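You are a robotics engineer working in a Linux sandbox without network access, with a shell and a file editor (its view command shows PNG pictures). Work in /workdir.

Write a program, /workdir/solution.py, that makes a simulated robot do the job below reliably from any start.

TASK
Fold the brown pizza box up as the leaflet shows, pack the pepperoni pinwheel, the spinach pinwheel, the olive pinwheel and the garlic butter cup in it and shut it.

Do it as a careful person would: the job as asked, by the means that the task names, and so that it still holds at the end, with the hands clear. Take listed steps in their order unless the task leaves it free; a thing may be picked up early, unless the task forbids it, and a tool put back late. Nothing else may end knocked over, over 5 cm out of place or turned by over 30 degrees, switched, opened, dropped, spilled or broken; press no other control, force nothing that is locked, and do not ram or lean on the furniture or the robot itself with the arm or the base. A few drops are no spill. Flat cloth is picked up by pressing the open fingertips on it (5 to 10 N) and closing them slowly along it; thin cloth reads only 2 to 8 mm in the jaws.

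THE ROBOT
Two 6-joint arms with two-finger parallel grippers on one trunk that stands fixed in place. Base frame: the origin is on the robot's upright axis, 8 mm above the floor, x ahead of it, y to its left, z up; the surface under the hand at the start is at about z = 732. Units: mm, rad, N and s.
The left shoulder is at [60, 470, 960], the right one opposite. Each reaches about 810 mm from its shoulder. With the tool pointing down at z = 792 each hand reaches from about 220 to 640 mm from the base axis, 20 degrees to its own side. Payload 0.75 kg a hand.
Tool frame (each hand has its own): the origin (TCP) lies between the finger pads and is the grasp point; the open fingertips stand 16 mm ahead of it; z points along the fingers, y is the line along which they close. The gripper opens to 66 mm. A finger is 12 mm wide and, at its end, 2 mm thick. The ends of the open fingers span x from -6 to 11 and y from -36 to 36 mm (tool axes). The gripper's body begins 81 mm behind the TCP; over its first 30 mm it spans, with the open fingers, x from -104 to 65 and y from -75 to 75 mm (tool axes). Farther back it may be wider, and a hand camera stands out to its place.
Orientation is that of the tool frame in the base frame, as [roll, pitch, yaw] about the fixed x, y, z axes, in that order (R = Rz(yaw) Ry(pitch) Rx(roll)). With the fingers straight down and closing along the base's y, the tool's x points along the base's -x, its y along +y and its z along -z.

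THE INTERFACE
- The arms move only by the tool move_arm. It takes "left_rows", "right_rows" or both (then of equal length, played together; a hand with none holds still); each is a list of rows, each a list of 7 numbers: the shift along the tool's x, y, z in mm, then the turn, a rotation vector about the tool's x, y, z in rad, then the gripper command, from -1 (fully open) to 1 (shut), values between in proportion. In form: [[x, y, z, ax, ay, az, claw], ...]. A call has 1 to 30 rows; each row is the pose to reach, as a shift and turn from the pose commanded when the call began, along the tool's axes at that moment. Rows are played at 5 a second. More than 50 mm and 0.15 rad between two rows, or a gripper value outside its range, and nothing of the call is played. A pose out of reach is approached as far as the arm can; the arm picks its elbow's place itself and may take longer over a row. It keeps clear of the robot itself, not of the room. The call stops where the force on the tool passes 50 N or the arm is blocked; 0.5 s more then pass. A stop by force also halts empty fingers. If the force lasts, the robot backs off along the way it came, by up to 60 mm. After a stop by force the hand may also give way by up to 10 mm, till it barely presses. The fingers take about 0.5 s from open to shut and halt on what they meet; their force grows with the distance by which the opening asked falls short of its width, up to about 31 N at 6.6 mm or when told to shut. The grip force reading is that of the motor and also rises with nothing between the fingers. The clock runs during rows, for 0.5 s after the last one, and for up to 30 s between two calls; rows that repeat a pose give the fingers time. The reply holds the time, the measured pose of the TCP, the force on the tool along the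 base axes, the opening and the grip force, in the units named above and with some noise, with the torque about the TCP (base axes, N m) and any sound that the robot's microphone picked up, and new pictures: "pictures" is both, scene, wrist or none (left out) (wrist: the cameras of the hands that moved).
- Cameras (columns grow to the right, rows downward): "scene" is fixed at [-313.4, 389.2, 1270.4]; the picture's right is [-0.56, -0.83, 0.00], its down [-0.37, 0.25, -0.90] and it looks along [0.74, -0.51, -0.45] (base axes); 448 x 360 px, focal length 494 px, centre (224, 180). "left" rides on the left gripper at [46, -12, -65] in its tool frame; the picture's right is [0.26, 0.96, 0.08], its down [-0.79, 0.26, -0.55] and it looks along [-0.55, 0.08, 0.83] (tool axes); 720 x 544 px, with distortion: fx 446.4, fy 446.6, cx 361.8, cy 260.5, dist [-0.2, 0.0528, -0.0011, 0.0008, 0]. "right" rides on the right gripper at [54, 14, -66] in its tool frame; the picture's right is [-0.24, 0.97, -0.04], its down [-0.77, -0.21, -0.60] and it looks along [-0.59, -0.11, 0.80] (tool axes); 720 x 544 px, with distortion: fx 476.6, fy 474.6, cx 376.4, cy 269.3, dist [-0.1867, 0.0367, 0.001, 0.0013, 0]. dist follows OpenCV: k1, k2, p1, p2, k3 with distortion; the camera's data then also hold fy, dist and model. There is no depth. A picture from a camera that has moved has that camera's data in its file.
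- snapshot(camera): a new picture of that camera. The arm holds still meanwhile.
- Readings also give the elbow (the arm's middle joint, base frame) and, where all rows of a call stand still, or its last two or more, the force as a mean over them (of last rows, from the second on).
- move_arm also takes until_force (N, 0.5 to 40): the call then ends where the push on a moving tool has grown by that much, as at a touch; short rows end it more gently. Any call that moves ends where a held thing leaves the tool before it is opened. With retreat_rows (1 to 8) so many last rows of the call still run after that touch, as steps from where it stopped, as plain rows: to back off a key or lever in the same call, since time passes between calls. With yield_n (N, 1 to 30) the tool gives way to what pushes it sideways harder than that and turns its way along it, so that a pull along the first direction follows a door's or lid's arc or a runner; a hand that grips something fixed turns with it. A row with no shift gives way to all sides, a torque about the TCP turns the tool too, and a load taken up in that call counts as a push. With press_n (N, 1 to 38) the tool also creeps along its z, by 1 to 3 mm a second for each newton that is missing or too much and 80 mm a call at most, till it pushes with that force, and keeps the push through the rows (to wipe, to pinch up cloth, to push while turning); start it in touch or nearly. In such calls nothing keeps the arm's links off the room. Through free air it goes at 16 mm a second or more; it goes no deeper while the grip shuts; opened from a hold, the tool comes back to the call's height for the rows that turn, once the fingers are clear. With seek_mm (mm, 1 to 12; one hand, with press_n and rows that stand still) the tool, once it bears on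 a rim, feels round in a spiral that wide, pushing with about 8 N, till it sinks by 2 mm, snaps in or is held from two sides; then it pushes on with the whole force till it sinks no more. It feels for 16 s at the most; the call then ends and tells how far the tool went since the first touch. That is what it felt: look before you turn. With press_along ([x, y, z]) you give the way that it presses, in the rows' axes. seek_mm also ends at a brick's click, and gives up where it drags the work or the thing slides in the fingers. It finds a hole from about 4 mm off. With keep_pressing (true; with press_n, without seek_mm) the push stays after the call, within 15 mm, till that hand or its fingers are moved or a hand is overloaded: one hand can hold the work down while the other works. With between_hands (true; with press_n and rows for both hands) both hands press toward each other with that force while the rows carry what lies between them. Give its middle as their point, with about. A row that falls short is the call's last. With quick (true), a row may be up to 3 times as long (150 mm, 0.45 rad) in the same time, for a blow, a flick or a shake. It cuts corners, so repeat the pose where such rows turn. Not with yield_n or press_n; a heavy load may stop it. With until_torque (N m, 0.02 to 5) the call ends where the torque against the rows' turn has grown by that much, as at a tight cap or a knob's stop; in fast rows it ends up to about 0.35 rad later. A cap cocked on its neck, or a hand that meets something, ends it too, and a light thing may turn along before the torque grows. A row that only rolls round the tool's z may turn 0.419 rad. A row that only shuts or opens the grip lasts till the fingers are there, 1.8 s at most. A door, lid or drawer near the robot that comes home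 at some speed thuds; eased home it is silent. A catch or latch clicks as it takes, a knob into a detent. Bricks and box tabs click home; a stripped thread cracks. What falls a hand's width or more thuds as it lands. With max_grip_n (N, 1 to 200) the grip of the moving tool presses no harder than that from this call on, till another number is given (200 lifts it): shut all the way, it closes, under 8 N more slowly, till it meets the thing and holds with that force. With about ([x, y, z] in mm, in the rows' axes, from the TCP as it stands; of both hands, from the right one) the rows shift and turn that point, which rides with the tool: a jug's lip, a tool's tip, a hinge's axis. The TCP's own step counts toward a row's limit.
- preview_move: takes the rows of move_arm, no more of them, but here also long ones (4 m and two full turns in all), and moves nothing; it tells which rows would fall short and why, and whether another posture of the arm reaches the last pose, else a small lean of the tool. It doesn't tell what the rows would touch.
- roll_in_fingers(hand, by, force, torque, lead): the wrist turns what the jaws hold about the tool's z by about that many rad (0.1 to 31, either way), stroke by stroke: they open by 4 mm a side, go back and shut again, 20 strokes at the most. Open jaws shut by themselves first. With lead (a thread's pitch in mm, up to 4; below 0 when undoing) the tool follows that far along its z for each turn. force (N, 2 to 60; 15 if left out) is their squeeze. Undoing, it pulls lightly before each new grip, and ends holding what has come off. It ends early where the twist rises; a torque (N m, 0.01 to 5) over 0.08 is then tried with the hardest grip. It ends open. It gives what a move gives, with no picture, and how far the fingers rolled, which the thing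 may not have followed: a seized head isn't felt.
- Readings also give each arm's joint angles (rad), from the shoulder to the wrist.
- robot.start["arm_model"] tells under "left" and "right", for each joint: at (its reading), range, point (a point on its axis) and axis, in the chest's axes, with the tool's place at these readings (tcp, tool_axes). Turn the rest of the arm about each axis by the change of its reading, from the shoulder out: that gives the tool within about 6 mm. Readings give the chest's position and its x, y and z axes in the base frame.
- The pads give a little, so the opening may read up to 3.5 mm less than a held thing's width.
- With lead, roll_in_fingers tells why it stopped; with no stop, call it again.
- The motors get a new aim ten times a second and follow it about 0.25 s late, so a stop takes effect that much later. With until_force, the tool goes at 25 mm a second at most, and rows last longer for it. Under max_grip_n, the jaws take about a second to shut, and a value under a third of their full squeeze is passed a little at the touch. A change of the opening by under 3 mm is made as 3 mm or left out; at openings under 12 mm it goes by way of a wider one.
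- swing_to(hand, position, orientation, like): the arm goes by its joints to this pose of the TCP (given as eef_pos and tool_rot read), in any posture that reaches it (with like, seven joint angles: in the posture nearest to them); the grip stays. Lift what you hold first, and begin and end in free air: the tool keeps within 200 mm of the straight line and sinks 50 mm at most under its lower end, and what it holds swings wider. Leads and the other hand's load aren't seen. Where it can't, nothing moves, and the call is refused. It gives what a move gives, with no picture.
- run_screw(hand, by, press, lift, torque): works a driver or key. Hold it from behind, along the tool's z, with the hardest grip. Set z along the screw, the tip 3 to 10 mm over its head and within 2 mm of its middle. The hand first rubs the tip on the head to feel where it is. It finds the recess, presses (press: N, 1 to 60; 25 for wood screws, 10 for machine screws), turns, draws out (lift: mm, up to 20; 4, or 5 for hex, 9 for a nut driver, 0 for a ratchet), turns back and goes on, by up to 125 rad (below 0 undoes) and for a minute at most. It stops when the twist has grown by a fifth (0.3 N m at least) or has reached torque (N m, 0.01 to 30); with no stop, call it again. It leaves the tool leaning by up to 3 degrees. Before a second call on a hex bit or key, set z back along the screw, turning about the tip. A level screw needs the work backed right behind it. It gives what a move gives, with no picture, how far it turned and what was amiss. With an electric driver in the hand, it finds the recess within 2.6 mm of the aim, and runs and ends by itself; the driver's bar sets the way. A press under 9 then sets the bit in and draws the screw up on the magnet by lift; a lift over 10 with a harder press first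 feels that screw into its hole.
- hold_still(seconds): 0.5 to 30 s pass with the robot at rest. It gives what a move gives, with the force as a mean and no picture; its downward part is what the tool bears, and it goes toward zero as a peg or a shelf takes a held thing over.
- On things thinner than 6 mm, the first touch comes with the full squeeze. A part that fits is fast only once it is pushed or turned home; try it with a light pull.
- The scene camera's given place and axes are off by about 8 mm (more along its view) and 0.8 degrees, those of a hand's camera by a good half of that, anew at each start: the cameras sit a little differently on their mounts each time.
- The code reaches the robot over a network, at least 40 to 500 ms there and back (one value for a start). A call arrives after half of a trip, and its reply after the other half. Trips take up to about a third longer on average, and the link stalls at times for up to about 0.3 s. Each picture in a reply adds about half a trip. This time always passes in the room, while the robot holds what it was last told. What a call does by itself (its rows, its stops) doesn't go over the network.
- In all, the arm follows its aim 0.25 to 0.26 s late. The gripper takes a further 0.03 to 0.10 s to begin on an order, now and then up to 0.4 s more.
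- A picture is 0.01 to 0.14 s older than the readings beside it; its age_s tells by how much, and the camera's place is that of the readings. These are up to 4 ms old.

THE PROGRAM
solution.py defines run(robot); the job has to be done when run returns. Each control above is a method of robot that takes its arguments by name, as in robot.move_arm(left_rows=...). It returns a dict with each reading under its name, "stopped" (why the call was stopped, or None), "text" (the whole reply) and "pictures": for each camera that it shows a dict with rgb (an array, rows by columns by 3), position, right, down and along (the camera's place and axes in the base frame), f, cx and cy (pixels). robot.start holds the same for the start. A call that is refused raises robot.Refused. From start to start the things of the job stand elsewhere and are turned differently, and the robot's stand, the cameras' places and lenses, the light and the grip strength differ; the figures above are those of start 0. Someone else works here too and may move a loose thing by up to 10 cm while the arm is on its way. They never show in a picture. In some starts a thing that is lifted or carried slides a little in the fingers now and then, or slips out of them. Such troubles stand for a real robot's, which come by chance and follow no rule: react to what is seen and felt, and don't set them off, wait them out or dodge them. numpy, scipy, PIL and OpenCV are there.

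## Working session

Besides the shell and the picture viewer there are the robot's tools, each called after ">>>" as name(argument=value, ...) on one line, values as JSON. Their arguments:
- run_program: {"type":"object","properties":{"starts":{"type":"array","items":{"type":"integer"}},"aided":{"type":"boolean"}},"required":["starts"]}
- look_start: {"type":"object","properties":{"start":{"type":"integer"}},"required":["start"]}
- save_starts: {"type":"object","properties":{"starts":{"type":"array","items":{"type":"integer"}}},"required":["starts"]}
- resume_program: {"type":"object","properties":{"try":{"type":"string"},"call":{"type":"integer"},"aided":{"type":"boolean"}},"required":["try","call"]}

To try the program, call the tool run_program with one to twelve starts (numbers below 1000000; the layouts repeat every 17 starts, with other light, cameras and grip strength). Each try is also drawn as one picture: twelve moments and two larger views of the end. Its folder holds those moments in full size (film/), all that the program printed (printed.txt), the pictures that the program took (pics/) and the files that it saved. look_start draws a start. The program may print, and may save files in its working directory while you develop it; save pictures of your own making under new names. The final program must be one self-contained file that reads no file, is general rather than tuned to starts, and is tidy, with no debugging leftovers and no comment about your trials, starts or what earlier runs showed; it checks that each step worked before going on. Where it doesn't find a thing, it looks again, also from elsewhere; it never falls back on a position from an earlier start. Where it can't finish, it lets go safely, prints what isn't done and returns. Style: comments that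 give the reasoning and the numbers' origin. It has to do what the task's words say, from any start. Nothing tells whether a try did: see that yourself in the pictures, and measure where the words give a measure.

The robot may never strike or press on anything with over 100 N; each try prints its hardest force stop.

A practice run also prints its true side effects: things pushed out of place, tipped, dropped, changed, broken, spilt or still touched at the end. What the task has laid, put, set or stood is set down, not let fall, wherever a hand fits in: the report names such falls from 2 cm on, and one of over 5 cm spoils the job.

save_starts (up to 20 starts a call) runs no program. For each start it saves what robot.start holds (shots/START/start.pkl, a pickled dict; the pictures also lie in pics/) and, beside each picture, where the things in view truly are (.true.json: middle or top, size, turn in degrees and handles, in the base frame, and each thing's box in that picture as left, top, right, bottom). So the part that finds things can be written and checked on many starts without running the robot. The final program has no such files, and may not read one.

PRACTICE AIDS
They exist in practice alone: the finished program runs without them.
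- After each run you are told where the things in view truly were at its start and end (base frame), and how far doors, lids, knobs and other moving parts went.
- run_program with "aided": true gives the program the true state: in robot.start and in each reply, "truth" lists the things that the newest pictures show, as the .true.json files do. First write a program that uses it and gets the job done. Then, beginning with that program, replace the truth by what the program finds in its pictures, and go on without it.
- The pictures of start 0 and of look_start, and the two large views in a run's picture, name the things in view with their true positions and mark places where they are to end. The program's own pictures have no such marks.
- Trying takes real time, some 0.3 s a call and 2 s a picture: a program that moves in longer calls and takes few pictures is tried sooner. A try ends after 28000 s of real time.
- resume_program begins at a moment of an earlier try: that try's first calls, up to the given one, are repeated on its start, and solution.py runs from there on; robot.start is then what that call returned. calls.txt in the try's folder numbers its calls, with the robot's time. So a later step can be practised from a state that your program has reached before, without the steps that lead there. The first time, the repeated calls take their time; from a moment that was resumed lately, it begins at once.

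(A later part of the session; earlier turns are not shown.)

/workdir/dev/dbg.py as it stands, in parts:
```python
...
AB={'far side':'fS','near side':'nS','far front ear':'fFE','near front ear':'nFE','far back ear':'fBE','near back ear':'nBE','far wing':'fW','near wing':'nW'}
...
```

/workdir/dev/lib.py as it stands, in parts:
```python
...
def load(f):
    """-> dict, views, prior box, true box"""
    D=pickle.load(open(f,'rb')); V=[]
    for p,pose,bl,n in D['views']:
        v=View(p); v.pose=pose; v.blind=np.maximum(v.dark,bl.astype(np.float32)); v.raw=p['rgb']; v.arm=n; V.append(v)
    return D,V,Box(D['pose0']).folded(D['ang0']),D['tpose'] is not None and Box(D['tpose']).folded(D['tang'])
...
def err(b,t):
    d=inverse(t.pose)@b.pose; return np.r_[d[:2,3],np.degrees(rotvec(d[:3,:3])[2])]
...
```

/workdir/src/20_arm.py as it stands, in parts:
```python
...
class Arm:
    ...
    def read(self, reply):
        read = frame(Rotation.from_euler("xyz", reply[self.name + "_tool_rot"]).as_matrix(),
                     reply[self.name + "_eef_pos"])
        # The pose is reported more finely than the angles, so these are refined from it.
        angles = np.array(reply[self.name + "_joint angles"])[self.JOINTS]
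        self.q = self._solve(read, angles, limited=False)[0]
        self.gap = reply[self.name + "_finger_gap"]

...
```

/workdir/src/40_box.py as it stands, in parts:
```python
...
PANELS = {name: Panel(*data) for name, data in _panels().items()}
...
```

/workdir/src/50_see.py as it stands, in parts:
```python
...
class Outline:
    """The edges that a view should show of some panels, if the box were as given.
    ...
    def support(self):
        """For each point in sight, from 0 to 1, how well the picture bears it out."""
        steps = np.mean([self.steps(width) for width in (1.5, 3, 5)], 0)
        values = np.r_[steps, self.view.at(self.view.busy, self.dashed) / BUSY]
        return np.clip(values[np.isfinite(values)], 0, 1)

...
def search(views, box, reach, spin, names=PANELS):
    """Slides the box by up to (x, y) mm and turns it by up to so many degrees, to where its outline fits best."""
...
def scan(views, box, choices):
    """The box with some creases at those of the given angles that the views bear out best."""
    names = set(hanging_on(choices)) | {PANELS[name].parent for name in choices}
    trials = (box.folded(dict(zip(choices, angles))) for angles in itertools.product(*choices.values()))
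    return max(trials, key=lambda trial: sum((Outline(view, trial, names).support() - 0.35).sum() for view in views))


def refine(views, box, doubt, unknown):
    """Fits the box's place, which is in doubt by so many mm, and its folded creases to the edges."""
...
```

```bash
cd /workdir && ./lg 059_130 '^.236 ' 'TROUBLE 278' 170
```

```text
[236 550s] P bend:1140 l[-40 65 16] d[-1.5 -0.5 2.1] F[-5 6 1] g32/0.1 | 396 -11 732 yaw -0 fS=79 fFE=81 fBE=-7 nS=84 nFE=137 nBE=-11
[237 551s] P bend:1144 l[-40 65 15] d[-1.3 -0.9 1.7] F[-5 5 1] g32/0.0 | nS=83 nBE=-10
[238 552s] P bend:1144 l[-40 65 15] d[-1.3 -0.9 1.7] F[-4 5 3] g32/0.0
[239 553s] P bend:1144 l[-40 65 15] d[-1.3 -0.9 1.7] F[-5 5 2] g32/0.0
[240 554s] P bend:1144 l[-40 65 15] d[-1.3 -0.9 1.7] F[-4 5 2] g32/0.0
[241 556s] P bend:1144 l[-40 65 15] d[-1.3 -0.9 1.7] F[-5 5 2] g32/0.0
[242 557s] P bend:1144 l[-40 65 15] d[-1.3 -0.9 1.7] F[-5 5 1] g32/0.0
[243 558s] P bend:1144 l[-40 65 15] d[-1.3 -0.9 1.7] F[-4 5 0] g32/0.0
[244 561s] P bend:1148 l[-37 122 73] d[-0.3 -0.2 -0.3] F[-0 -0 -4] g32/0.1 | nS=81 nFE=81
[245 561s] L FAIL fold_ear:1187<fold_ears:1199
[247 568s] L FAIL look:975<fold_ear:1187
[249 573s] L FAIL look:975<fold_ear:1187
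[251] L look:975 n923 0.90 e[-0.4 -0.2 -0] fFE:93/81 nFE:91/81
[254 590s] DONE fears
STEP bears call 254
[257 599s] P hold:1016 r[-41 -321 181] d[0.9 -0.6 0.7] F[6 4 -0] g66/0.0 | 396 -13 732 yaw -0
[258 603s] P hold:1017 l[-1 31 76] d[-0.5 1 2.1] F[-5 4 3] g66/0.0 | 396 -12 732 yaw -1
[259] L hold:1018 n56 0.68 e[-0.1 27.1 0.2] fFE:93/81 nFE:91/81
[260 608s] P hold:1019 l[7 27 18] d[7.3 -2.8 13.5] F[-0 4 24] g65/0.0 | 395 -22 733 yaw -2 tilt 1 back=-1 fS=86 fFE=55 nS=92 nFE=67
[263 624s] P bend:1140 r[54 -56 17] d[1.2 -0 1.8] F[-6 -7 2] g32/0.0 | 373 -12 732 yaw -6 fS=92 fFE=29 nS=87 nFE=64
[264 626s] P bend:1144 r[53 -56 17] d[1.1 0 1.5] F[-6 -8 2] g32/0.2
[265 627s] P bend:1144 r[53 -56 17] d[1.1 0.1 1.4] F[-7 -8 2] g32/0.5
[266 628s] P bend:1144 r[53 -56 17] d[1.1 0.1 1.3] F[-6 -8 1] g32/0.1
[267 629s] P bend:1144 r[53 -56 17] d[1.1 0.1 1.3] F[-6 -7 3] g32/0.4
[268 631s] P bend:1144 r[53 -56 17] d[1.1 0.1 1.3] F[-6 -7 2] g32/0.4
[269 632s] P bend:1144 r[53 -56 17] d[1.1 0.1 1.3] F[-6 -8 3] g32/0.0
[270 636s] P bend:1148 r[35 -116 74] d[0.4 -0.3 0.4] F[-2 -1 -4] g32/0.0 | 366 -15 732 yaw -10 fS=85 fFE=36 nS=86 nFE=65
[271 636s] L FAIL fold_ear:1187<fold_ears:1199 | 366 -14 732 yaw -10 fFE=37 fBE=-5
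[273 642s] L FAIL look:975<fold_ear:1187 | 366 -15 732 yaw -10 fS=84
[275 647s] L FAIL look:975<fold_ear:1187 | 366 -14 732 yaw -10
[277 655s] L FAIL look:975<fold_ear:1187
TROUBLE 278 the box cannot be made out [('attempt', 1634), ('<lambda>', 1619), ('fold_ears', 1199), ('fold_ear', 1187), ('look', 975)]
```

```bash
cd /workdir && cat show; ./show 3 520 059_130:245 059_130:247 059_130:259 059_123:251 2>&1 | tail
```

```text
#!/usr/bin/env python3
"""./show cols width run:n[:view] ... -> v/sheet.png with the true outline (prior if no truth)"""
exec(open('/workdir/dev/lib.py').read()); I=[]
for a in sys.argv[3:]:
    r,n,*k=a.split(':'); D,V,b0,t=load(W(r.replace('_','*'),int(n),'*'))
    for i,v in enumerate(V):
        if not k or str(i) in k[0]: s=Outline(v,t or b0).support(); I.append(draw(v,t or b0,f'{a} n{len(s)} {s.mean():.2f}'))
sheet(I,int(sys.argv[1]),int(sys.argv[2]))
```

View /workdir/v/sheet.png

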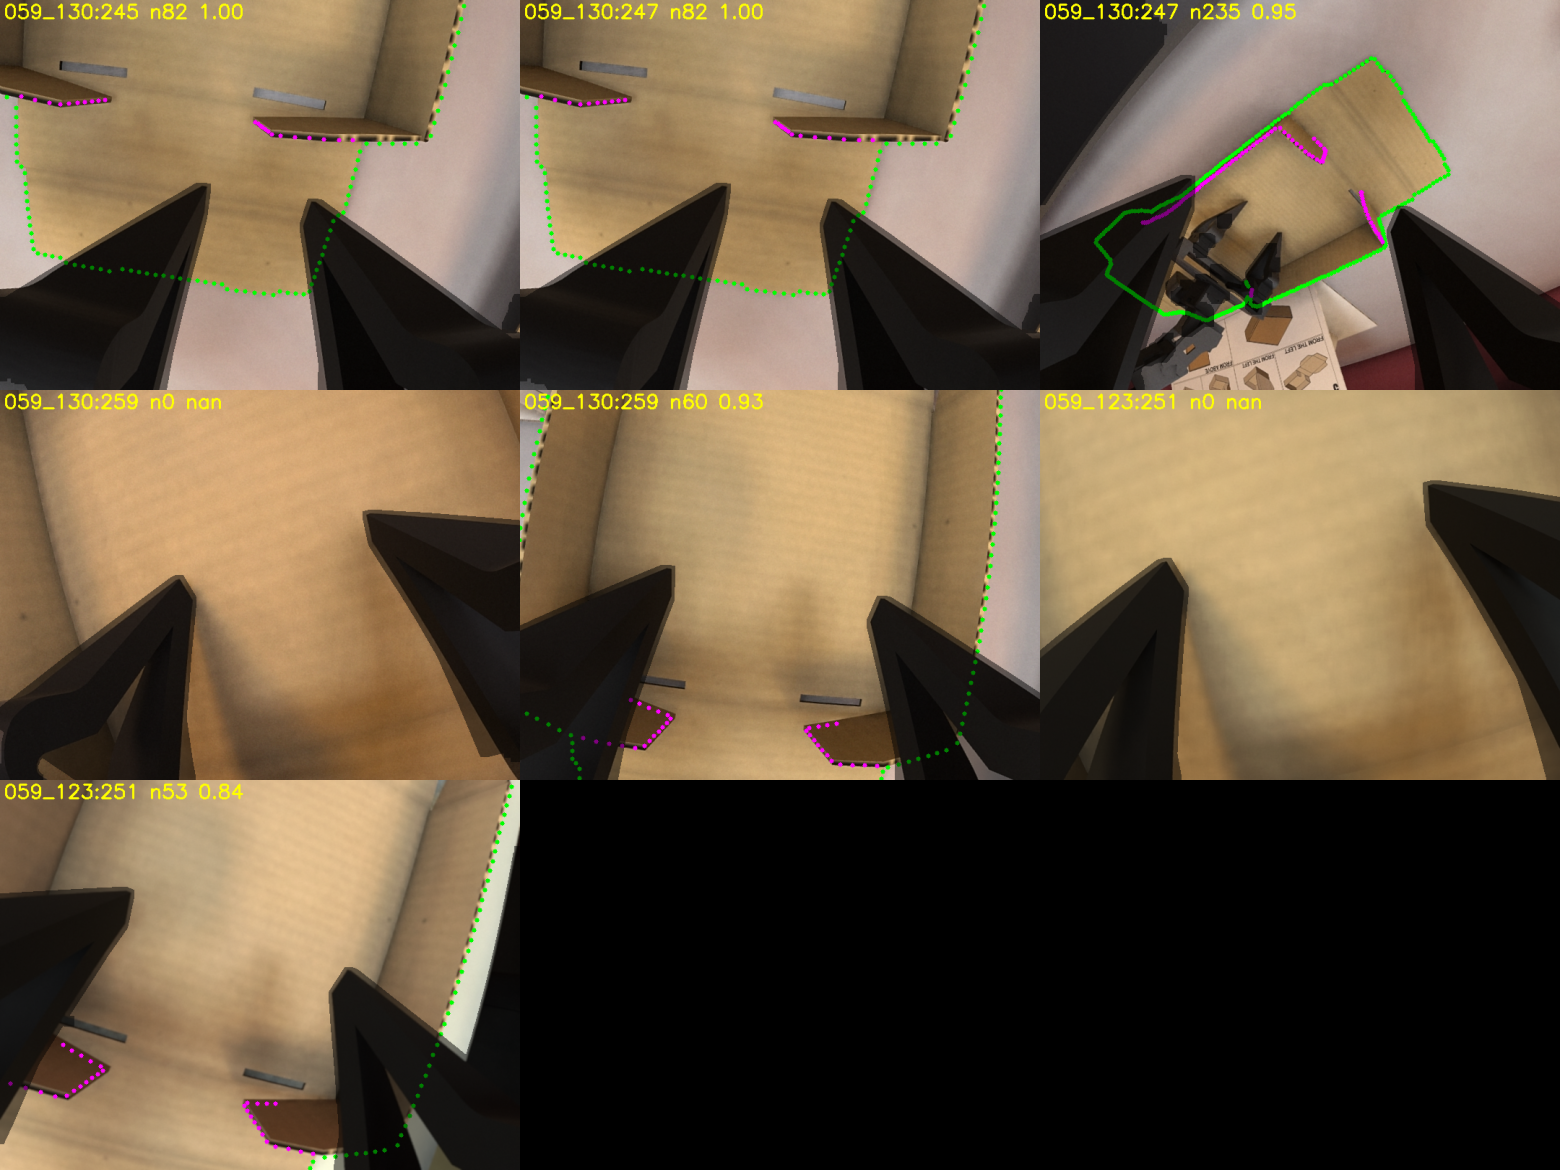

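```bash
cd /workdir && cat > dev/t_ear.py <<'E'
exec(open('/workdir/dev/lib.py').read())
for f in sorted(glob.glob(f'/workdir/runs/{sys.argv[1]}/w*_box.pkl')):
    D=pickle.load(open(f,'rb'))
    if not any('ear' in k for k in D['creases']) or len(D['creases'])>1 or len(D['views'])>1: continue
    D,V,b0,t=load(f); k=list(D['creases'])[0]; p=PANELS[k].parent
    b1=search(V,b0,3,.6,[n for n in PANELS if n!=k]); b2=scan(V,b1,{k:np.arange(*D['creases'][k],3.)}); b3=refine(V,b2,3,D['creases'])
    s=Outline(V[0],b3,[k]).support(); sa=Outline(V[0],b3).support(); st=Outline(V[0],t,[k]).support()
    print(f[-17:-8],AB[k],'true %.0f scan %.0f ref %.0f | side true %.0f prior %.0f ref %.0f'%(t.angles[k],b2.angles[k],b3.angles[k],t.angles[p],b0.angles[p],b3.angles[p]),'| own n%d %.2f (true n%d %.2f) all n%d %.2f'%(len(s),s.mean(),len(st),st.mean(),len(sa),sa.mean()),err(b0,t),err(b3,t))
E
python3 dev/t_ear.py '05[89]*'
```

```text
120/w0250 nS true 18 scan 15 ref 19 | side true 0 prior 0 ref 0 | own n17 0.64 (true n18 0.65) all n62 0.82 [-0.6 -3.   0.2] [-0.1 -3.4 -0.1]
120/w0271 nS true 85 scan 84 ref 83 | side true 0 prior 0 ref 0 | own n75 1.00 (true n75 0.96) all n230 0.96 [-0.1 -3.4 -0.1] [ 2.2  0.1 -0.1]
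120/w0307 fFE true 79 scan 81 ref 81 | side true 78 prior 90 ref 90 | own n8 0.78 (true n14 1.00) all n31 0.94 [ 1.6 -1.5 -0.4] [ 0.5 -0.3 -0. ]
120/w0309 fFE true 79 scan 81 ref 81 | side true 78 prior 90 ref 90 | own n25 0.99 (true n27 1.00) all n304 0.85 [ 1.6 -1.5 -0.4] [ 2.1 -0.1 -0. ]
120/w0323 nFE true 81 scan 84 ref 84 | side true 79 prior 83 ref 81 | own n26 0.82 (true n18 0.94) all n58 0.90 [ 2.  -0.1 -0.1] [ 0.3 -0.9  0.1]
120/w0345 fBE true 89 scan 90 ref 90 | side true 77 prior 90 ref 90 | own n10 0.85 (true n13 1.00) all n35 0.94 [ 7.4  1.2 -1. ] [1.5 0.9 0. ]
120/w0358 nBE true 92 scan 96 ref 96 | side true 78 prior 78 ref 78 | own n26 0.84 (true n18 1.00) all n49 0.91 [1.5 0.9 0. ] [ 2.9 -1.  -0.7]
120/w0524 nW true 15 scan 9 ref 12 | side true 0 prior 0 ref 0 | own n26 0.86 (true n25 0.81) all n47 0.92 [ 1.6 -1.8 -0.5] [ 1.4 -2.9 -0.2]
121/w0212 nS true 17 scan 12 ref 18 | side true 0 prior 0 ref 0 | own n18 0.63 (true n19 0.63) all n62 0.85 [-2.4 -4.2  0.8] [-0.4 -1.7  0. ]
121/w0267 fFE true 82 scan 84 ref 84 | side true 76 prior 84 ref 86 | own n11 0.96 (true n17 0.97) all n47 0.98 [ 1.1 -2.3 -0.3] [-0.6 -0.9 -0.4]
121/w0280 nFE true 82 scan 84 ref 85 | side true 77 prior 83 ref 77 | own n18 1.00 (true n18 0.86) all n59 0.98 [-0.6 -0.9 -0.4] [ 0.5 -1.2 -0.1]
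121/w0302 fBE true 91 scan 93 ref 93 | side true 76 prior 77 ref 76 | own n20 0.97 (true n18 0.99) all n50 0.95 [ 0.6 -1.4  0.1] [0.9 0.4 0.2]
121/w0315 nBE true 92 scan 93 ref 93 | side true 77 prior 78 ref 77 | own n18 1.00 (true n18 1.00) all n73 0.99 [0.8 0.4 0.1] [ 1.7  0.  -0.2]
121/w0474 nW true 13 scan 3 ref 10 | side true 0 prior 0 ref 0 | own n30 0.95 (true n29 0.89) all n51 0.97 [ 4.6 -0.5 -1.7] [ 0.5 -2.5 -0.2]
122/w0223 nS true 17 scan 12 ref 18 | side true 0 prior 0 ref 0 | own n19 0.84 (true n20 0.83) all n60 0.91 [-0.8 -3.4  0.2] [-0.8 -3.6  0.1]
122/w0284 fFE true 81 scan 81 ref 82 | side true 78 prior 85 ref 81 | own n18 1.00 (true n18 1.00) all n62 1.00 [ 1.  -1.2 -0.2] [ 0.4  0.3 -0. ]
122/w0296 nFE true 80 scan 81 ref 81 | side true 79 prior 87 ref 82 | own n18 1.00 (true n18 1.00) all n77 0.92 [ 0.4  0.3 -0. ] [-0.6 -0.3  0.2]
122/w0316 fBE true 91 scan 87 ref 87 | side true 77 prior 79 ref 79 | own n10 0.94 (true n11 1.00) all n20 0.97 [2.5 0.6 0. ] [0.9 4.3 0.4]
122/w0318 fBE true 91 scan 96 ref 96 | side true 77 prior 79 ref 78 | own n32 0.98 (true n33 1.00) all n248 0.97 [2.5 0.4 0.1] [ 1.3 -1.3 -0.1]
122/w0331 nBE true 92 scan 93 ref 93 | side true 78 prior 79 ref 77 | own n26 1.00 (true n26 1.00) all n50 0.99 [ 1.1 -1.5 -0.2] [ 2.1 -0.4 -0.3]
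122/w0495 nW true 15 scan 12 ref 11 | side true 0 prior 0 ref 0 | own n23 0.99 (true n22 0.87) all n44 0.99 [ 0.7 -2.7 -0.4] [ 1.7 -4.4 -0.2]
126/w0225 nS true 16 scan 12 ref 16 | side true 0 prior 0 ref 0 | own n23 0.82 (true n23 0.80) all n58 0.88 [-0.4 -3.8  0.6] [-0.1 -2.1  0.2]
126/w0280 fFE true 80 scan 96 ref 96 | side true 79 prior 90 ref 90 | own n19 0.59 (true n18 0.96) all n68 0.71 [-0.2 -1.6 -0.3] [ 0.  -0.4 -0.1]
126/w0282 fFE true 80 scan 84 ref 84 | side true 79 prior 90 ref 90 | own n25 0.99 (true n27 0.98) all n246 0.86 [-0.4 -1.5 -0.3] [1.3 0.1 0.3]
126/w0296 nFE true 82 scan 84 ref 86 | side true 79 prior 81 ref 80 | own n18 0.83 (true n18 0.94) all n78 0.84 [1.3 0.1 0.3] [ 0.7 -0.1  0.2]
126/w0317 fBE true 87 scan 87 ref 87 | side true 78 prior 90 ref 90 | own n12 0.87 (true n17 0.98) all n34 0.94 [ 5.4  0.2 -1. ] [-0.2  0.5  0.2]
126/w0330 nBE true 94 scan 93 ref 93 | side true 78 prior 75 ref 78 | own n26 1.00 (true n26 0.94) all n53 0.98 [-0.2  0.5  0.2] [ 1.3  0.7 -0.6]
126/w0500 nW true 13 scan 6 ref 10 | side true 0 prior 0 ref 0 | own n27 0.97 (true n27 0.93) all n49 0.99 [ 3.3  1.  -1.4] [ 1.  -0.7 -0.3]
131/w0221 nS true 17 scan 12 ref 18 | side true 0 prior 0 ref 0 | own n21 0.74 (true n21 0.72) all n56 0.84 [-0.4 -2.3  0.4] [-0.4 -2.8  0.2]
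131/w0223 nS true 17 scan 6 ref 7 | side true 0 prior 0 ref 0 | own n37 0.99 (true n36 1.00) all n160 0.92 [-0.2 -2.5  0.4] [ 3.6 -0.2  0.2]
131/w0350 fFE true 80 scan 81 ref 84 | side true 78 prior 90 ref 90 | own n12 0.70 (true n18 0.98) all n55 0.87 [ 2.1 -1.2 -0.3] [ 0.5 -0.7 -0.1]
131/w0362 nFE true 81 scan 84 ref 82 | side true 81 prior 86 ref 84 | own n18 1.00 (true n18 0.93) all n69 0.91 [-0.1 -0.6 -0.4] [-0.6 -0.9  0.1]
131/w0383 fBE true 87 scan 90 ref 89 | side true 77 prior 90 ref 90 | own n10 0.80 (true n14 0.95) all n34 0.93 [ 6.2 -1.  -1.1] [ 1.1 -0.9 -0.1]
131/w0395 nBE true 92 scan 93 ref 93 | side true 79 prior 79 ref 79 | own n23 1.00 (true n19 1.00) all n42 0.98 [ 1.2 -0.8 -0.2] [ 1.7 -0.2 -0. ]
131/w0589 nW true 13 scan 9 ref 13 | side true 0 prior 0 ref 0 | own n25 0.93 (true n25 0.89) all n46 0.96 [ 2.4  0.1 -1.1] [-0.4 -0.9 -0.1]
132/w0214 nS true 17 scan 12 ref 17 | side true 0 prior 0 ref 0 | own n21 0.77 (true n21 0.81) all n63 0.88 [-0.9 -1.9  1. ] [ 1.  -0.8  0.3]
132/w0267 fFE true 81 scan 81 ref 88 | side true 76 prior 85 ref 79 | own n18 0.53 (true n18 0.96) all n67 0.84 [ 0.6 -3.5 -0.1] [ 0.1 -1.  -0.1]
132/w0269 fFE true 81 scan 84 ref 84 | side true 76 prior 85 ref 78 | own n11 1.00 (true n5 1.00) all n279 0.96 [ 0.5 -3.5 -0.1] [ 1.4 -0.8  0.2]
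132/w0282 nFE true 83 scan 84 ref 86 | side true 78 prior 84 ref 80 | own n18 1.00 (true n18 0.93) all n78 0.93 [ 1.1 -0.8  0.5] [ 0.3 -0.6  0.3]
132/w0303 fBE true 91 scan 90 ref 90 | side true 76 prior 77 ref 76 | own n26 1.00 (true n26 0.90) all n46 1.00 [ 1.9 -0.3  0.1] [2.1 1.9 0.2]
132/w0315 nBE true 92 scan 93 ref 93 | side true 78 prior 78 ref 77 | own n26 1.00 (true n26 0.93) all n53 0.99 [1.9 1.9 0.1] [ 4.   0.7 -0.6]
132/w0482 nW true 15 scan 3 ref 12 | side true 0 prior 0 ref 0 | own n29 0.96 (true n29 0.96) all n51 0.76 [ 5.4  1.2 -1.8] [ 0.  -1.1  0.1]
132/w0491 nW true 24 scan 12 ref 20 | side true 0 prior 0 ref 0 | own n28 0.95 (true n28 0.96) all n51 0.73 [ 8.3 -2.7 -1.3] [ 1.4 -1.7 -0.1]
119/w0206 nS true 22 scan 18 ref 23 | side true 0 prior 0 ref 0 | own n22 0.91 (true n22 0.96) all n61 0.95 [-1.  -3.9  1.5] [ 0.5 -2.5  0.1]
119/w0246 fFE true 80 scan 78 ref 87 | side true 76 prior 85 ref 79 | own n18 0.43 (true n18 1.00) all n63 0.82 [ 0.7 -0.2  0. ] [-0.2  0.  -0.4]
119/w0259 nFE true 81 scan 81 ref 82 | side true 79 prior 85 ref 80 | own n18 1.00 (true n18 1.00) all n65 1.00 [2.4 0.2 0.2] [ 1.1 -0.2  0.2]
119/w0278 fBE true 91 scan 93 ref 93 | side true 77 prior 79 ref 77 | own n26 0.95 (true n19 0.94) all n38 0.95 [1.9 0.1 0. ] [ 2.1 -0.3  0.4]
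119/w0287 nBE true 90 scan 93 ref 93 | side true 78 prior 80 ref 78 | own n26 0.70 (true n18 1.00) all n60 0.87 [ 1.9 -0.3  0.4] [ 3.9 -0.3 -0.3]
119/w0441 nW true 19 scan 12 ref 19 | side true 0 prior 0 ref 0 | own n22 1.00 (true n22 1.00) all n41 1.00 [ 5.5  0.6 -1.5] [ 1.9 -0.9 -0.2]
123/w0193 nS true 22 scan 15 ref 20 | side true 0 prior 0 ref 0 | own n22 0.88 (true n22 0.87) all n64 0.94 [-1.9 -1.3  1.4] [ 0.1 -0.3  0.2]
123/w0234 fFE true 82 scan 90 ref 90 | side true 78 prior 86 ref 86 | own n19 0.67 (true n17 0.97) all n72 0.91 [ 0.7 -0.9  0.6] [-0.8 -1.1 -0.2]
123/w0244 nFE true 82 scan 81 ref 82 | side true 80 prior 89 ref 90 | own n17 1.00 (true n18 0.97) all n59 0.73 [-0.9 -1.1 -0.2] [ 0.4 -0.2 -0. ]
123/w0263 fBE true 74 scan 45 ref 45 | side true 79 prior 86 ref 86 | own n9 0.18 (true n10 0.80) all n13 0.22 [ -4.7 -21.7   0.6] [ -5.5 -25.9   1.1]
123/w0277 nBE true 92 scan 90 ref 90 | side true 79 prior 79 ref 80 | own n26 0.99 (true n26 0.99) all n50 0.99 [-0.1 -2.1  0. ] [ 0.2 -0.1  0.2]
123/w0427 fBE true 88 scan 84 ref 84 | side true 89 prior 90 ref 90 | own n9 0.94 (true n9 0.94) all n42 0.80 [-1.4 -3.9 -0.3] [-1.5  0.3  1. ]
123/w0440 nBE true 93 scan 93 ref 93 | side true 89 prior 90 ref 90 | own n25 1.00 (true n25 1.00) all n57 0.92 [-0.3 -1.7  0.1] [0.3 0.  0.1]
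123/w0516 fBE true 89 scan 90 ref 90 | side true 89 prior 90 ref 90 | own n11 0.98 (true n10 0.97) all n47 0.80 [-0.8 -3.9 -0.2] [ 0.5 -1.3  0.2]
123/w0525 nBE true 93 scan 93 ref 93 | side true 89 prior 90 ref 90 | own n25 1.00 (true n25 1.00) all n56 0.98 [ 0.5 -1.2  0.2] [ 0.6 -0.2  0.1]
125/w0526 nS true 22 scan 18 ref 22 | side true 0 prior 0 ref 0 | own n18 0.79 (true n19 0.80) all n58 0.90 [-0.5 -2.2  0.1] [ 0.1 -1.6  0.1]
125/w0688 fFE true 86 scan 87 ref 87 | side true 78 prior 72 ref 72 | own n14 1.00 (true n15 1.00) all n52 1.00 [ 0.9 -0.2 -0. ] [ 0.  -0.6 -0.3]
125/w0699 nFE true 81 scan 81 ref 84 | side true 80 prior 87 ref 81 | own n18 0.98 (true n18 0.95) all n76 1.00 [-0.  -0.4 -0.3] [-0.3 -0.6 -0.1]
125/w0719 fBE true 94 scan 90 ref 90 | side true 78 prior 72 ref 70 | own n26 0.94 (true n26 1.00) all n69 0.97 [ 1.  -0.6 -0. ] [ 0.9  0.3 -0.1]
125/w0730 nBE true 91 scan 90 ref 90 | side true 79 prior 82 ref 82 | own n26 1.00 (true n26 1.00) all n93 0.97 [ 0.9  0.3 -0.1] [-1.   0.7  0.5]
125/w1121 nW true 22 scan 18 ref 24 | side true 0 prior 0 ref 0 | own n25 0.98 (true n25 0.95) all n49 0.99 [-1.1 -1.4  0. ] [-1.  -1.4  0. ]
127/w0236 nS true 23 scan 27 ref 24 | side true 0 prior 0 ref 0 | own n15 0.46 (true n16 0.46) all n58 0.78 [-0.8 -3.1  0.1] [-0.7 -3.2  0.2]
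127/w0281 fFE true 80 scan 81 ref 81 | side true 78 prior 85 ref 85 | own n5 0.84 (true n10 1.00) all n28 0.97 [1.2 0.1 0.1] [ 0.6 -0.6  0.1]
127/w0295 nFE true 82 scan 84 ref 84 | side true 78 prior 85 ref 80 | own n26 0.92 (true n18 0.99) all n63 0.96 [ 1.3 -0.7  0.3] [-0.2 -0.8 -0.3]
127/w0315 fBE true 91 scan 90 ref 90 | side true 77 prior 79 ref 77 | own n18 1.00 (true n18 0.98) all n41 0.99 [ 1.8 -1.3  0.3] [ 0.4 -1.   0.4]
127/w0326 nBE true 92 scan 93 ref 91 | side true 78 prior 79 ref 80 | own n18 1.00 (true n18 1.00) all n74 1.00 [ 0.3 -0.9  0.5] [0.2 0.2 0.2]
127/w0481 nW true 20 scan 21 ref 21 | side true 0 prior 0 ref 0 | own n27 0.95 (true n27 0.94) all n45 0.97 [ 1.  -1.5 -0.4] [ 1.1 -2.  -0.2]
129/w0207 nS true 23 scan 18 ref 23 | side true 0 prior 0 ref 0 | own n20 0.96 (true n20 0.95) all n61 0.98 [-0.1 -1.9  0.3] [ 0.2 -1.3  0.2]
129/w0247 fFE true 81 scan 90 ref 90 | side true 78 prior 85 ref 85 | own n20 0.67 (true n17 0.96) all n47 0.86 [ 1.2  0.5 -0.1] [ 1.8 -0.1  0.4]
129/w0256 nFE true 81 scan 81 ref 81 | side true 80 prior 87 ref 82 | own n18 1.00 (true n18 0.99) all n72 0.93 [ 1.8 -0.2  0.4] [ 0.3 -0.2  0. ]
129/w0275 fBE true 91 scan 87 ref 89 | side true 77 prior 81 ref 77 | own n18 1.00 (true n18 0.97) all n81 1.00 [ 1.2 -1.   0. ] [0.7 0.2 0.2]
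129/w0285 nBE true 92 scan 93 ref 92 | side true 79 prior 83 ref 81 | own n18 1.00 (true n18 1.00) all n64 1.00 [0.6 0.2 0.3] [0.2 0.2 0.2]
129/w0436 nW true 21 scan 15 ref 20 | side true 0 prior 0 ref 0 | own n28 0.98 (true n27 0.92) all n50 0.99 [ 1.3 -2.3 -0.5] [ 1.6 -3.1 -0.3]
130/w0190 nS true 19 scan 15 ref 18 | side true 0 prior 0 ref 0 | own n24 0.72 (true n24 0.71) all n58 0.83 [-2.4 -1.4  1.2] [ 0.  -0.5  0.1]
130/w0234 fFE true 81 scan 81 ref 92 | side true 79 prior 86 ref 83 | own n18 0.70 (true n18 0.99) all n72 0.92 [-0.1 -0.2  0. ] [0.4 0.1 0. ]
130/w0245 nFE true 81 scan 81 ref 90 | side true 81 prior 87 ref 82 | own n18 0.49 (true n18 0.99) all n88 0.83 [0.4 0.1 0. ] [-0.3 -0.2  0.2]
130/w0271 fBE true -5 scan 60 ref 60 | side true 85 prior 80 ref 80 | own n10 0.18 (true n7 1.00) all n38 0.07 [24.8 33.8  9.6] [21.6 29.2 10.1]
130/w0316 fBE true 89 scan 93 ref 91 | side true 78 prior 83 ref 78 | own n18 0.99 (true n18 1.00) all n54 0.99 [-0.9 -1.9  0.2] [-0.4 -1.4  0.2]
130/w0327 nBE true 89 scan 90 ref 89 | side true 80 prior 87 ref 82 | own n18 1.00 (true n18 1.00) all n70 0.90 [-0.4 -1.2  0.2] [-1.2  0.2  0.2]
130/w0481 nW true 14 scan 12 ref 13 | side true 0 prior 0 ref 0 | own n32 0.98 (true n32 0.67) all n52 0.99 [ 3.9  1.8 -2.1] [-1.  -1.2 -0.2]
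134/w0410 nS true 23 scan 21 ref 24 | side true 0 prior 0 ref 0 | own n24 0.79 (true n25 0.78) all n65 0.88 [-0.9 -2.5  0.6] [-0.  -2.5  0.2]
134/w0480 fFE true 83 scan 81 ref 83 | side true 78 prior 81 ref 79 | own n18 1.00 (true n18 1.00) all n71 0.95 [ 1.6 -0.5  0.2] [ 0.3 -0.9  0.1]
134/w0491 nFE true 81 scan 81 ref 79 | side true 80 prior 89 ref 87 | own n17 1.00 (true n18 0.97) all n83 0.89 [ 0.2 -1.   0.1] [-0.7 -0.7  0.2]
134/w0511 fBE true 83 scan 96 ref 96 | side true 78 prior 77 ref 78 | own n26 0.52 (true n26 1.00) all n52 0.56 [ -2.4 -16.2   0.3] [ -0.5 -13.5   0.6]
134/w0526 nBE true 89 scan 93 ref 93 | side true 79 prior 86 ref 83 | own n26 0.62 (true n19 1.00) all n75 0.85 [-0.3 -1.1  0.2] [-1.9  0.5  0.5]
134/w0826 nW true 17 scan 15 ref 18 | side true 0 prior 0 ref 0 | own n29 0.98 (true n30 0.96) all n50 0.99 [-0.2  1.7 -0.7] [-0.4 -0.1 -0.1]
135/w0214 nS true 23 scan 21 ref 22 | side true 0 prior 0 ref 0 | own n19 0.52 (true n19 0.52) all n61 0.70 [-1.1 -0.7  0.6] [-0.2  0.1  0.2]
```

```bash
cd /workdir && for d in runs/05[89]*; do echo -n "${d: -3} "; grep -h ' L ' $d/printed.txt | grep -E 'raise_panel|look:' | grep -oE ' (fS|nS|fW|nW|flap):[0-9]+/[0-9]+' | awk -F'[:/]' '$3>45 && !s[$1$3]++' | tr -d '\n' | cut -c1-150; echo; done; ./lg 059_130 'STEP nwing' 'STEP flap' 150 | tail -19
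```

```text
120  fS:90/84 nS:80/85 fS:90/78 fW:90/89 nW:87/87 flap:72/71

121  fS:85/83 nS:85/83 fW:90/90 nW:85/86 flap:72/71

122  fS:86/84 nS:87/85 fW:90/91 nW:90/90 flap:75/74

126  fS:90/85 nS:85/85 fS:90/79 fW:86/90 nW:83/84 flap:71/70

131  fS:90/84 nS:87/86 fW:87/86 nW:88/86 flap:70/70

132  fS:86/83 nS:86/85 fW:90/89 nW:87/87 flap:71/70

119  fS:84/83 nS:86/85 fW:83/83 nW:85/85 flap:70/69

123  fS:86/85 nS:87/87

125  fS:86/85 nS:87/86 fW:86/86 nW:89/88

127  fS:86/84 nS:85/85 fW:88/88 nW:88/88 flap:71/70

128 
129  fS:85/84 nS:87/86 fW:87/87 nW:89/89 flap:74/74

130  fS:86/85 nS:87/86 fW:85/86 nW:81/80 flap:70/69

134  fS:87/85 nS:87/86 nS:86/80 fW:84/84 nW:87/86 flap:69/68 fW:53/83

135  fS:88/87 nS:87/87

[480 1240s] P raise_panel:1160 r[-106 -263 41] d[1.9 1.1 0.9] F[4 5 -4] g66/0.1 | 373 169 732 yaw 10 nW=14
[481] L raise_panel:1167 n52 0.99 e[-1 -1.2 -0.2] nBE:99/89 nW:13/14
[483 1249s] P bend:1140 r[-29 -297 25] d[-0.6 1.1 1.6] F[-7 -5 8] g66/0.1 | 371 170 732 yaw 12 nW=130
[484 1250s] P bend:1144 r[-27 -297 24] d[1.4 1.2 0] F[-8 -5 7] g66/0.0 | nW=135
[485 1252s] P bend:1144 r[-27 -297 24] d[1.4 1.2 0] F[-8 -6 5] g66/0.0
[486 1253s] P bend:1144 r[-27 -297 24] d[1.4 1.2 0] F[-7 -5 6] g66/0.1
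[487 1254s] P bend:1144 r[-27 -297 24] d[1.4 1.2 0] F[-5 -5 6] g66/0.1
[488 1255s] P bend:1144 r[-27 -297 24] d[1.3 1 0.1] F[-7 -5 5] g66/0.0
[489 1257s] P bend:1144 r[-27 -297 24] d[1.3 1 0.1] F[-3 -2 4] g66/0.0
[490 1258s] P bend:1144 r[-27 -297 24] d[1.3 1 0.1] F[-3 -2 4] g66/0.1
[491 1259s] P bend:1144 r[-27 -297 24] d[1.3 1 0.1] F[-4 -4 5] g66/0.0
[492 1260s] P bend:1144 r[-27 -297 24] d[1.3 1.1 0.1] F[-5 -2 5] g66/0.0
[493 1262s] P bend:1144 r[-27 -297 24] d[1.3 1 0.1] F[-6 -6 4] g66/0.0
[494 1263s] P bend:1144 r[-27 -297 24] d[1.3 1.2 0.1] F[-2 -1 5] g66/0.1
[495 1265s] P bend:1148 r[-71 -297 74] d[0.8 1.4 0] F[0 -0 -4] g66/0.1 | nW=80
[497 1267s] P raise_panel:1164 r[-32 -324 102] d[-0.6 -1.1 -1.9] F[-1 -2 -5] g66/0.0
[498] L raise_panel:1167 n123 0.99 e[-1.3 -2 -0.1] nBE:99/89 nW:81/80
[500 1270s] DONE nwing
STEP flap call 500
```

```bash
cd /workdir && ./lg 059_134 'STEP open' 'STEP pack' 150 | grep -v "move_box\|slide:" | head -36; echo; ./lg 059_127 'STEP open' 'STEP pack' 150 | grep -v "move_box\|slide:" | head -14
```

```text
STEP open call 1156
[1213 2682s] P hold:1016 r[-49 -416 176] d[0.7 -0.2 -0] F[5 3 -1] g66/0.1
[1214 2684s] P hold:1017 l[-1 -0 74] d[-0.6 -0.3 0.4] F[0 -2 2] g66/0.1
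[1215] L hold:1018 n131 0.89 e[0.3 -2 -0.3] flap:55/60 fBE:101/82 fW:77/83 nBE:101/88
[1216 2688s] P hold:1019 l[0 1 2] d[0.5 0.9 -2] F[-4 2 22] g66/0.0
[1217 2693s] P prise_up:1082 r[-1 -297 75] d[-0.6 0.8 1.7] F[0 1 3] g66/0.1
[1218] L prise_up:1083 n49 0.98 e[5 -2.3 0.3] fBE:101/82 nBE:101/88
[1219 2698s] P walk_under:1104 r[10 -308 0] d[-3 -1.2 -3.6] F[-4 -4 8] g66/0.0 | flap=63
[1220 2702s] P walk_under:1107 r[8 -296 7] d[-4.3 4 -0.7] F[-2 -9 -4] g66/0.0 l[-4 1 2] d[0.6 0.5 -2] F[-2 8 21] g66/0.0 | lid=6 flap=74
[1221 2709s] P walk_under:1108 r[1 -285 18] d[-1.3 13.2 6] F[5 2 -5] g66/0.1 | 392 87 734 yaw 2 back=4 lid=8 flap=68
[1222 2711s] P walk_under:1110 r[1 -299 31] d[-0.9 -0.3 -0.2] F[4 2 -4] g66/0.0 l[-4 0 2] d[1 -0 -1.9] F[-0 0 26] g66/0.1 | lid=7
[1223 2714s] P prise_up:1082 r[-0 -298 74] d[-0.1 0.2 -0] F[6 3 -3] g66/0.0 | back=6
[1224 2714s] L FAIL prise_up:1083<raise_back:1296
[1226] L look:975 n286 0.67 e[-0.4 0.1 2.3] back:0/6 lid:0/7 flap:58/68 fBE:101/82 fW:53/83 nBE:101/88
[1229 2731s] P walk_under:1104 r[10 -308 0] d[-2.4 -0.6 -3.4] F[-3 -2 9] g66/0.0 | lid=4
[1230 2735s] P walk_under:1107 r[9 -299 6] d[-3.6 1 -1.5] F[-2 -15 -4] g66/0.2 l[1 -3 2] d[1.2 0.1 -2] F[-4 11 21] g66/0.5 | lid=5 flap=74
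[1231 2742s] P walk_under:1108 r[1 -286 17] d[-0.6 12.2 5.6] F[6 2 -4] g66/0.2 | 393 89 734 yaw 3 back=3 lid=8 flap=70
[1232 2744s] P walk_under:1110 r[2 -298 32] d[-0.3 0.5 -0.1] F[6 4 -4] g66/0.1 l[2 -2 2] d[1.8 0.4 -2.1] F[0 1 21] g66/0.2 | back=5 lid=7 flap=68
[1233 2746s] P prise_up:1082 r[-1 -298 73] d[-0.6 0.1 -0.4] F[6 3 -2] g66/0.1 | back=7
[1234 2746s] L FAIL prise_up:1083<raise_back:1296
[1236] L look:975 n274 0.66 e[-1.8 0.9 2.6] back:0/7 lid:0/7 flap:58/68 fBE:100/82 fW:52/83 nBE:101/88
[1239 2764s] P walk_under:1104 r[11 -308 0] d[-2.2 -0.7 -3.6] F[-3 -2 7] g66/0.1 | 393 88 734 yaw 3 lid=4
[1240 2768s] P walk_under:1107 r[9 -300 7] d[-3.5 0.1 -0.7] F[-2 -17 -3] g66/0.2 l[2 -5 2] d[1.9 0.1 -2.2] F[-2 12 22] g66/0.1 | 393 89 734 yaw 3 lid=
[1241 2774s] P walk_under:1108 r[0 -281 19] d[-1.6 17.7 7.3] F[8 4 -3] g66/0.0 | 393 92 734 yaw 4 back=5 lid=8 flap=69
[1242 2777s] P walk_under:1110 r[-0 -299 31] d[-2.1 -0.5 -0.9] F[3 2 -4] g66/0.1 l[2 -6 2] d[2.4 -0.7 -2] F[1 -1 23] g66/0.1 | back=6 lid=7 flap=68
[1243 2779s] P prise_up:1082 r[-0 -298 74] d[-0.1 0.6 0.3] F[7 4 -2] g66/0.1 | back=7
[1244 2779s] L FAIL prise_up:1083<raise_back:1296
[1246] L look:975 n276 0.65 e[-2.7 0.5 2.9] back:0/7 lid:0/7 flap:59/68 fBE:100/82 fW:50/83 nBE:101/88
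[1249 2796s] P walk_under:1104 r[10 -308 0] d[-2.4 -0.6 -3.6] F[-3 -2 8] g66/0.0 | lid=4
[1250 2800s] P walk_under:1107 r[11 -298 8] d[-2.1 2.2 0.3] F[-1 -14 -3] g66/0.2 l[2 -10 2] d[2.2 -2.2 -1.9] F[2 7 17] g66/0.0 | 393 94 734 yaw 4 lid=
[1251 2807s] P walk_under:1108 r[0 -277 20] d[-2 21.3 7.9] F[7 1 -3] g66/0.0 | 393 98 734 yaw 5 back=5 lid=9 flap=69
[1252 2809s] P walk_under:1110 r[1 -299 33] d[-0.6 -0.3 1.1] F[8 4 -4] g66/0.0 l[2 -11 2] d[2.1 -2.4 -1.9] F[2 -4 21] g66/0.1 | back=6 lid=7 flap=68
TROUBLE 1252 the finger keeps slipping off the lid [('attempt', 1634), ('open_lid', 1356), ('raise_back', 1297)]
[1255 2813s] P let_go:924 l[2 -11 3] d[0.7 -0.3 0.3] F[-2 2 3] g66/0.2 r[0 -300 33] d[-0.6 -1 -0.2] F[7 3 -3] g66/0.0
[1256 2816s] P let_go:929 l[6 31 71] d[0 -0.7 0.7] F[5 -4 -4] g66/0.0
[1257 2818s] P let_go:929 r[20 -321 106] d[-1 -0.4 -1.2] F[-1 0 -6] g66/0.0

STEP open call 551
[563 1430s] P hold:1016 r[-44 -418 166] d[0.3 -0.3 0.3] F[6 3 -2] g66/0.1
[564 1432s] P hold:1017 l[1 -0 75] d[0.5 -0.5 1.2] F[0 -1 2] g66/0.1
[565] L hold:1018 n110 0.98 e[1.3 -1.6 -0.5] flap:66/70
[566 1436s] P hold:1019 l[-1 2 1] d[-1.3 2.1 -3.6] F[-3 3 20] g65/0.1
[567 1442s] P prise_up:1082 r[-0 -297 74] d[-0.2 0.8 0.3] F[1 0 2] g66/0.1
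[568] L prise_up:1083 n58 1.00 e[-0.2 -3.7 1]
[569 1446s] P walk_under:1104 r[12 -308 2] d[-0.8 -0.9 -1.5] F[-6 -5 12] g66/0.0
[570 1451s] P walk_under:1107 r[11 -297 8] d[-2.2 3.2 0] F[0 -10 -4] g66/0.2 l[0 4 1] d[-0.7 1.8 -3.6] F[-4 11 21] g65/0.1 | 400 84 745 yaw 0 lid=3 fl
[571 1458s] P walk_under:1108 r[2 -293 15] d[-0.3 5.6 3.1] F[3 -4 -3] g66/0.3 | lid=5 flap=73
[572 1462s] P walk_under:1115 r[2 -289 41] d[0.1 8.3 5.8] F[0 -5 -3] g66/0.1 l[1 4 1] d[0.1 1.8 -3.6] F[-5 6 22] g65/0.0 | 400 85 751 yaw 0 flap=72
[574 1474s] P raise_back:1304 r[-1 -27 222] d[-0.9 -0.9 1.5] F[-7 -8 -1] g66/0.1 | 400 84 745 yaw 0 back=90 lid=15 flap=70
[576 1488s] P raise_back:1309 r[-0 -314 197] d[-0.4 0.2 0] F[7 2 -2] g66/0.0 | back=38 lid=5
[578] L raise_back:1311 n303 0.89 e[-1.6 -1 0.1] back:39/38
```

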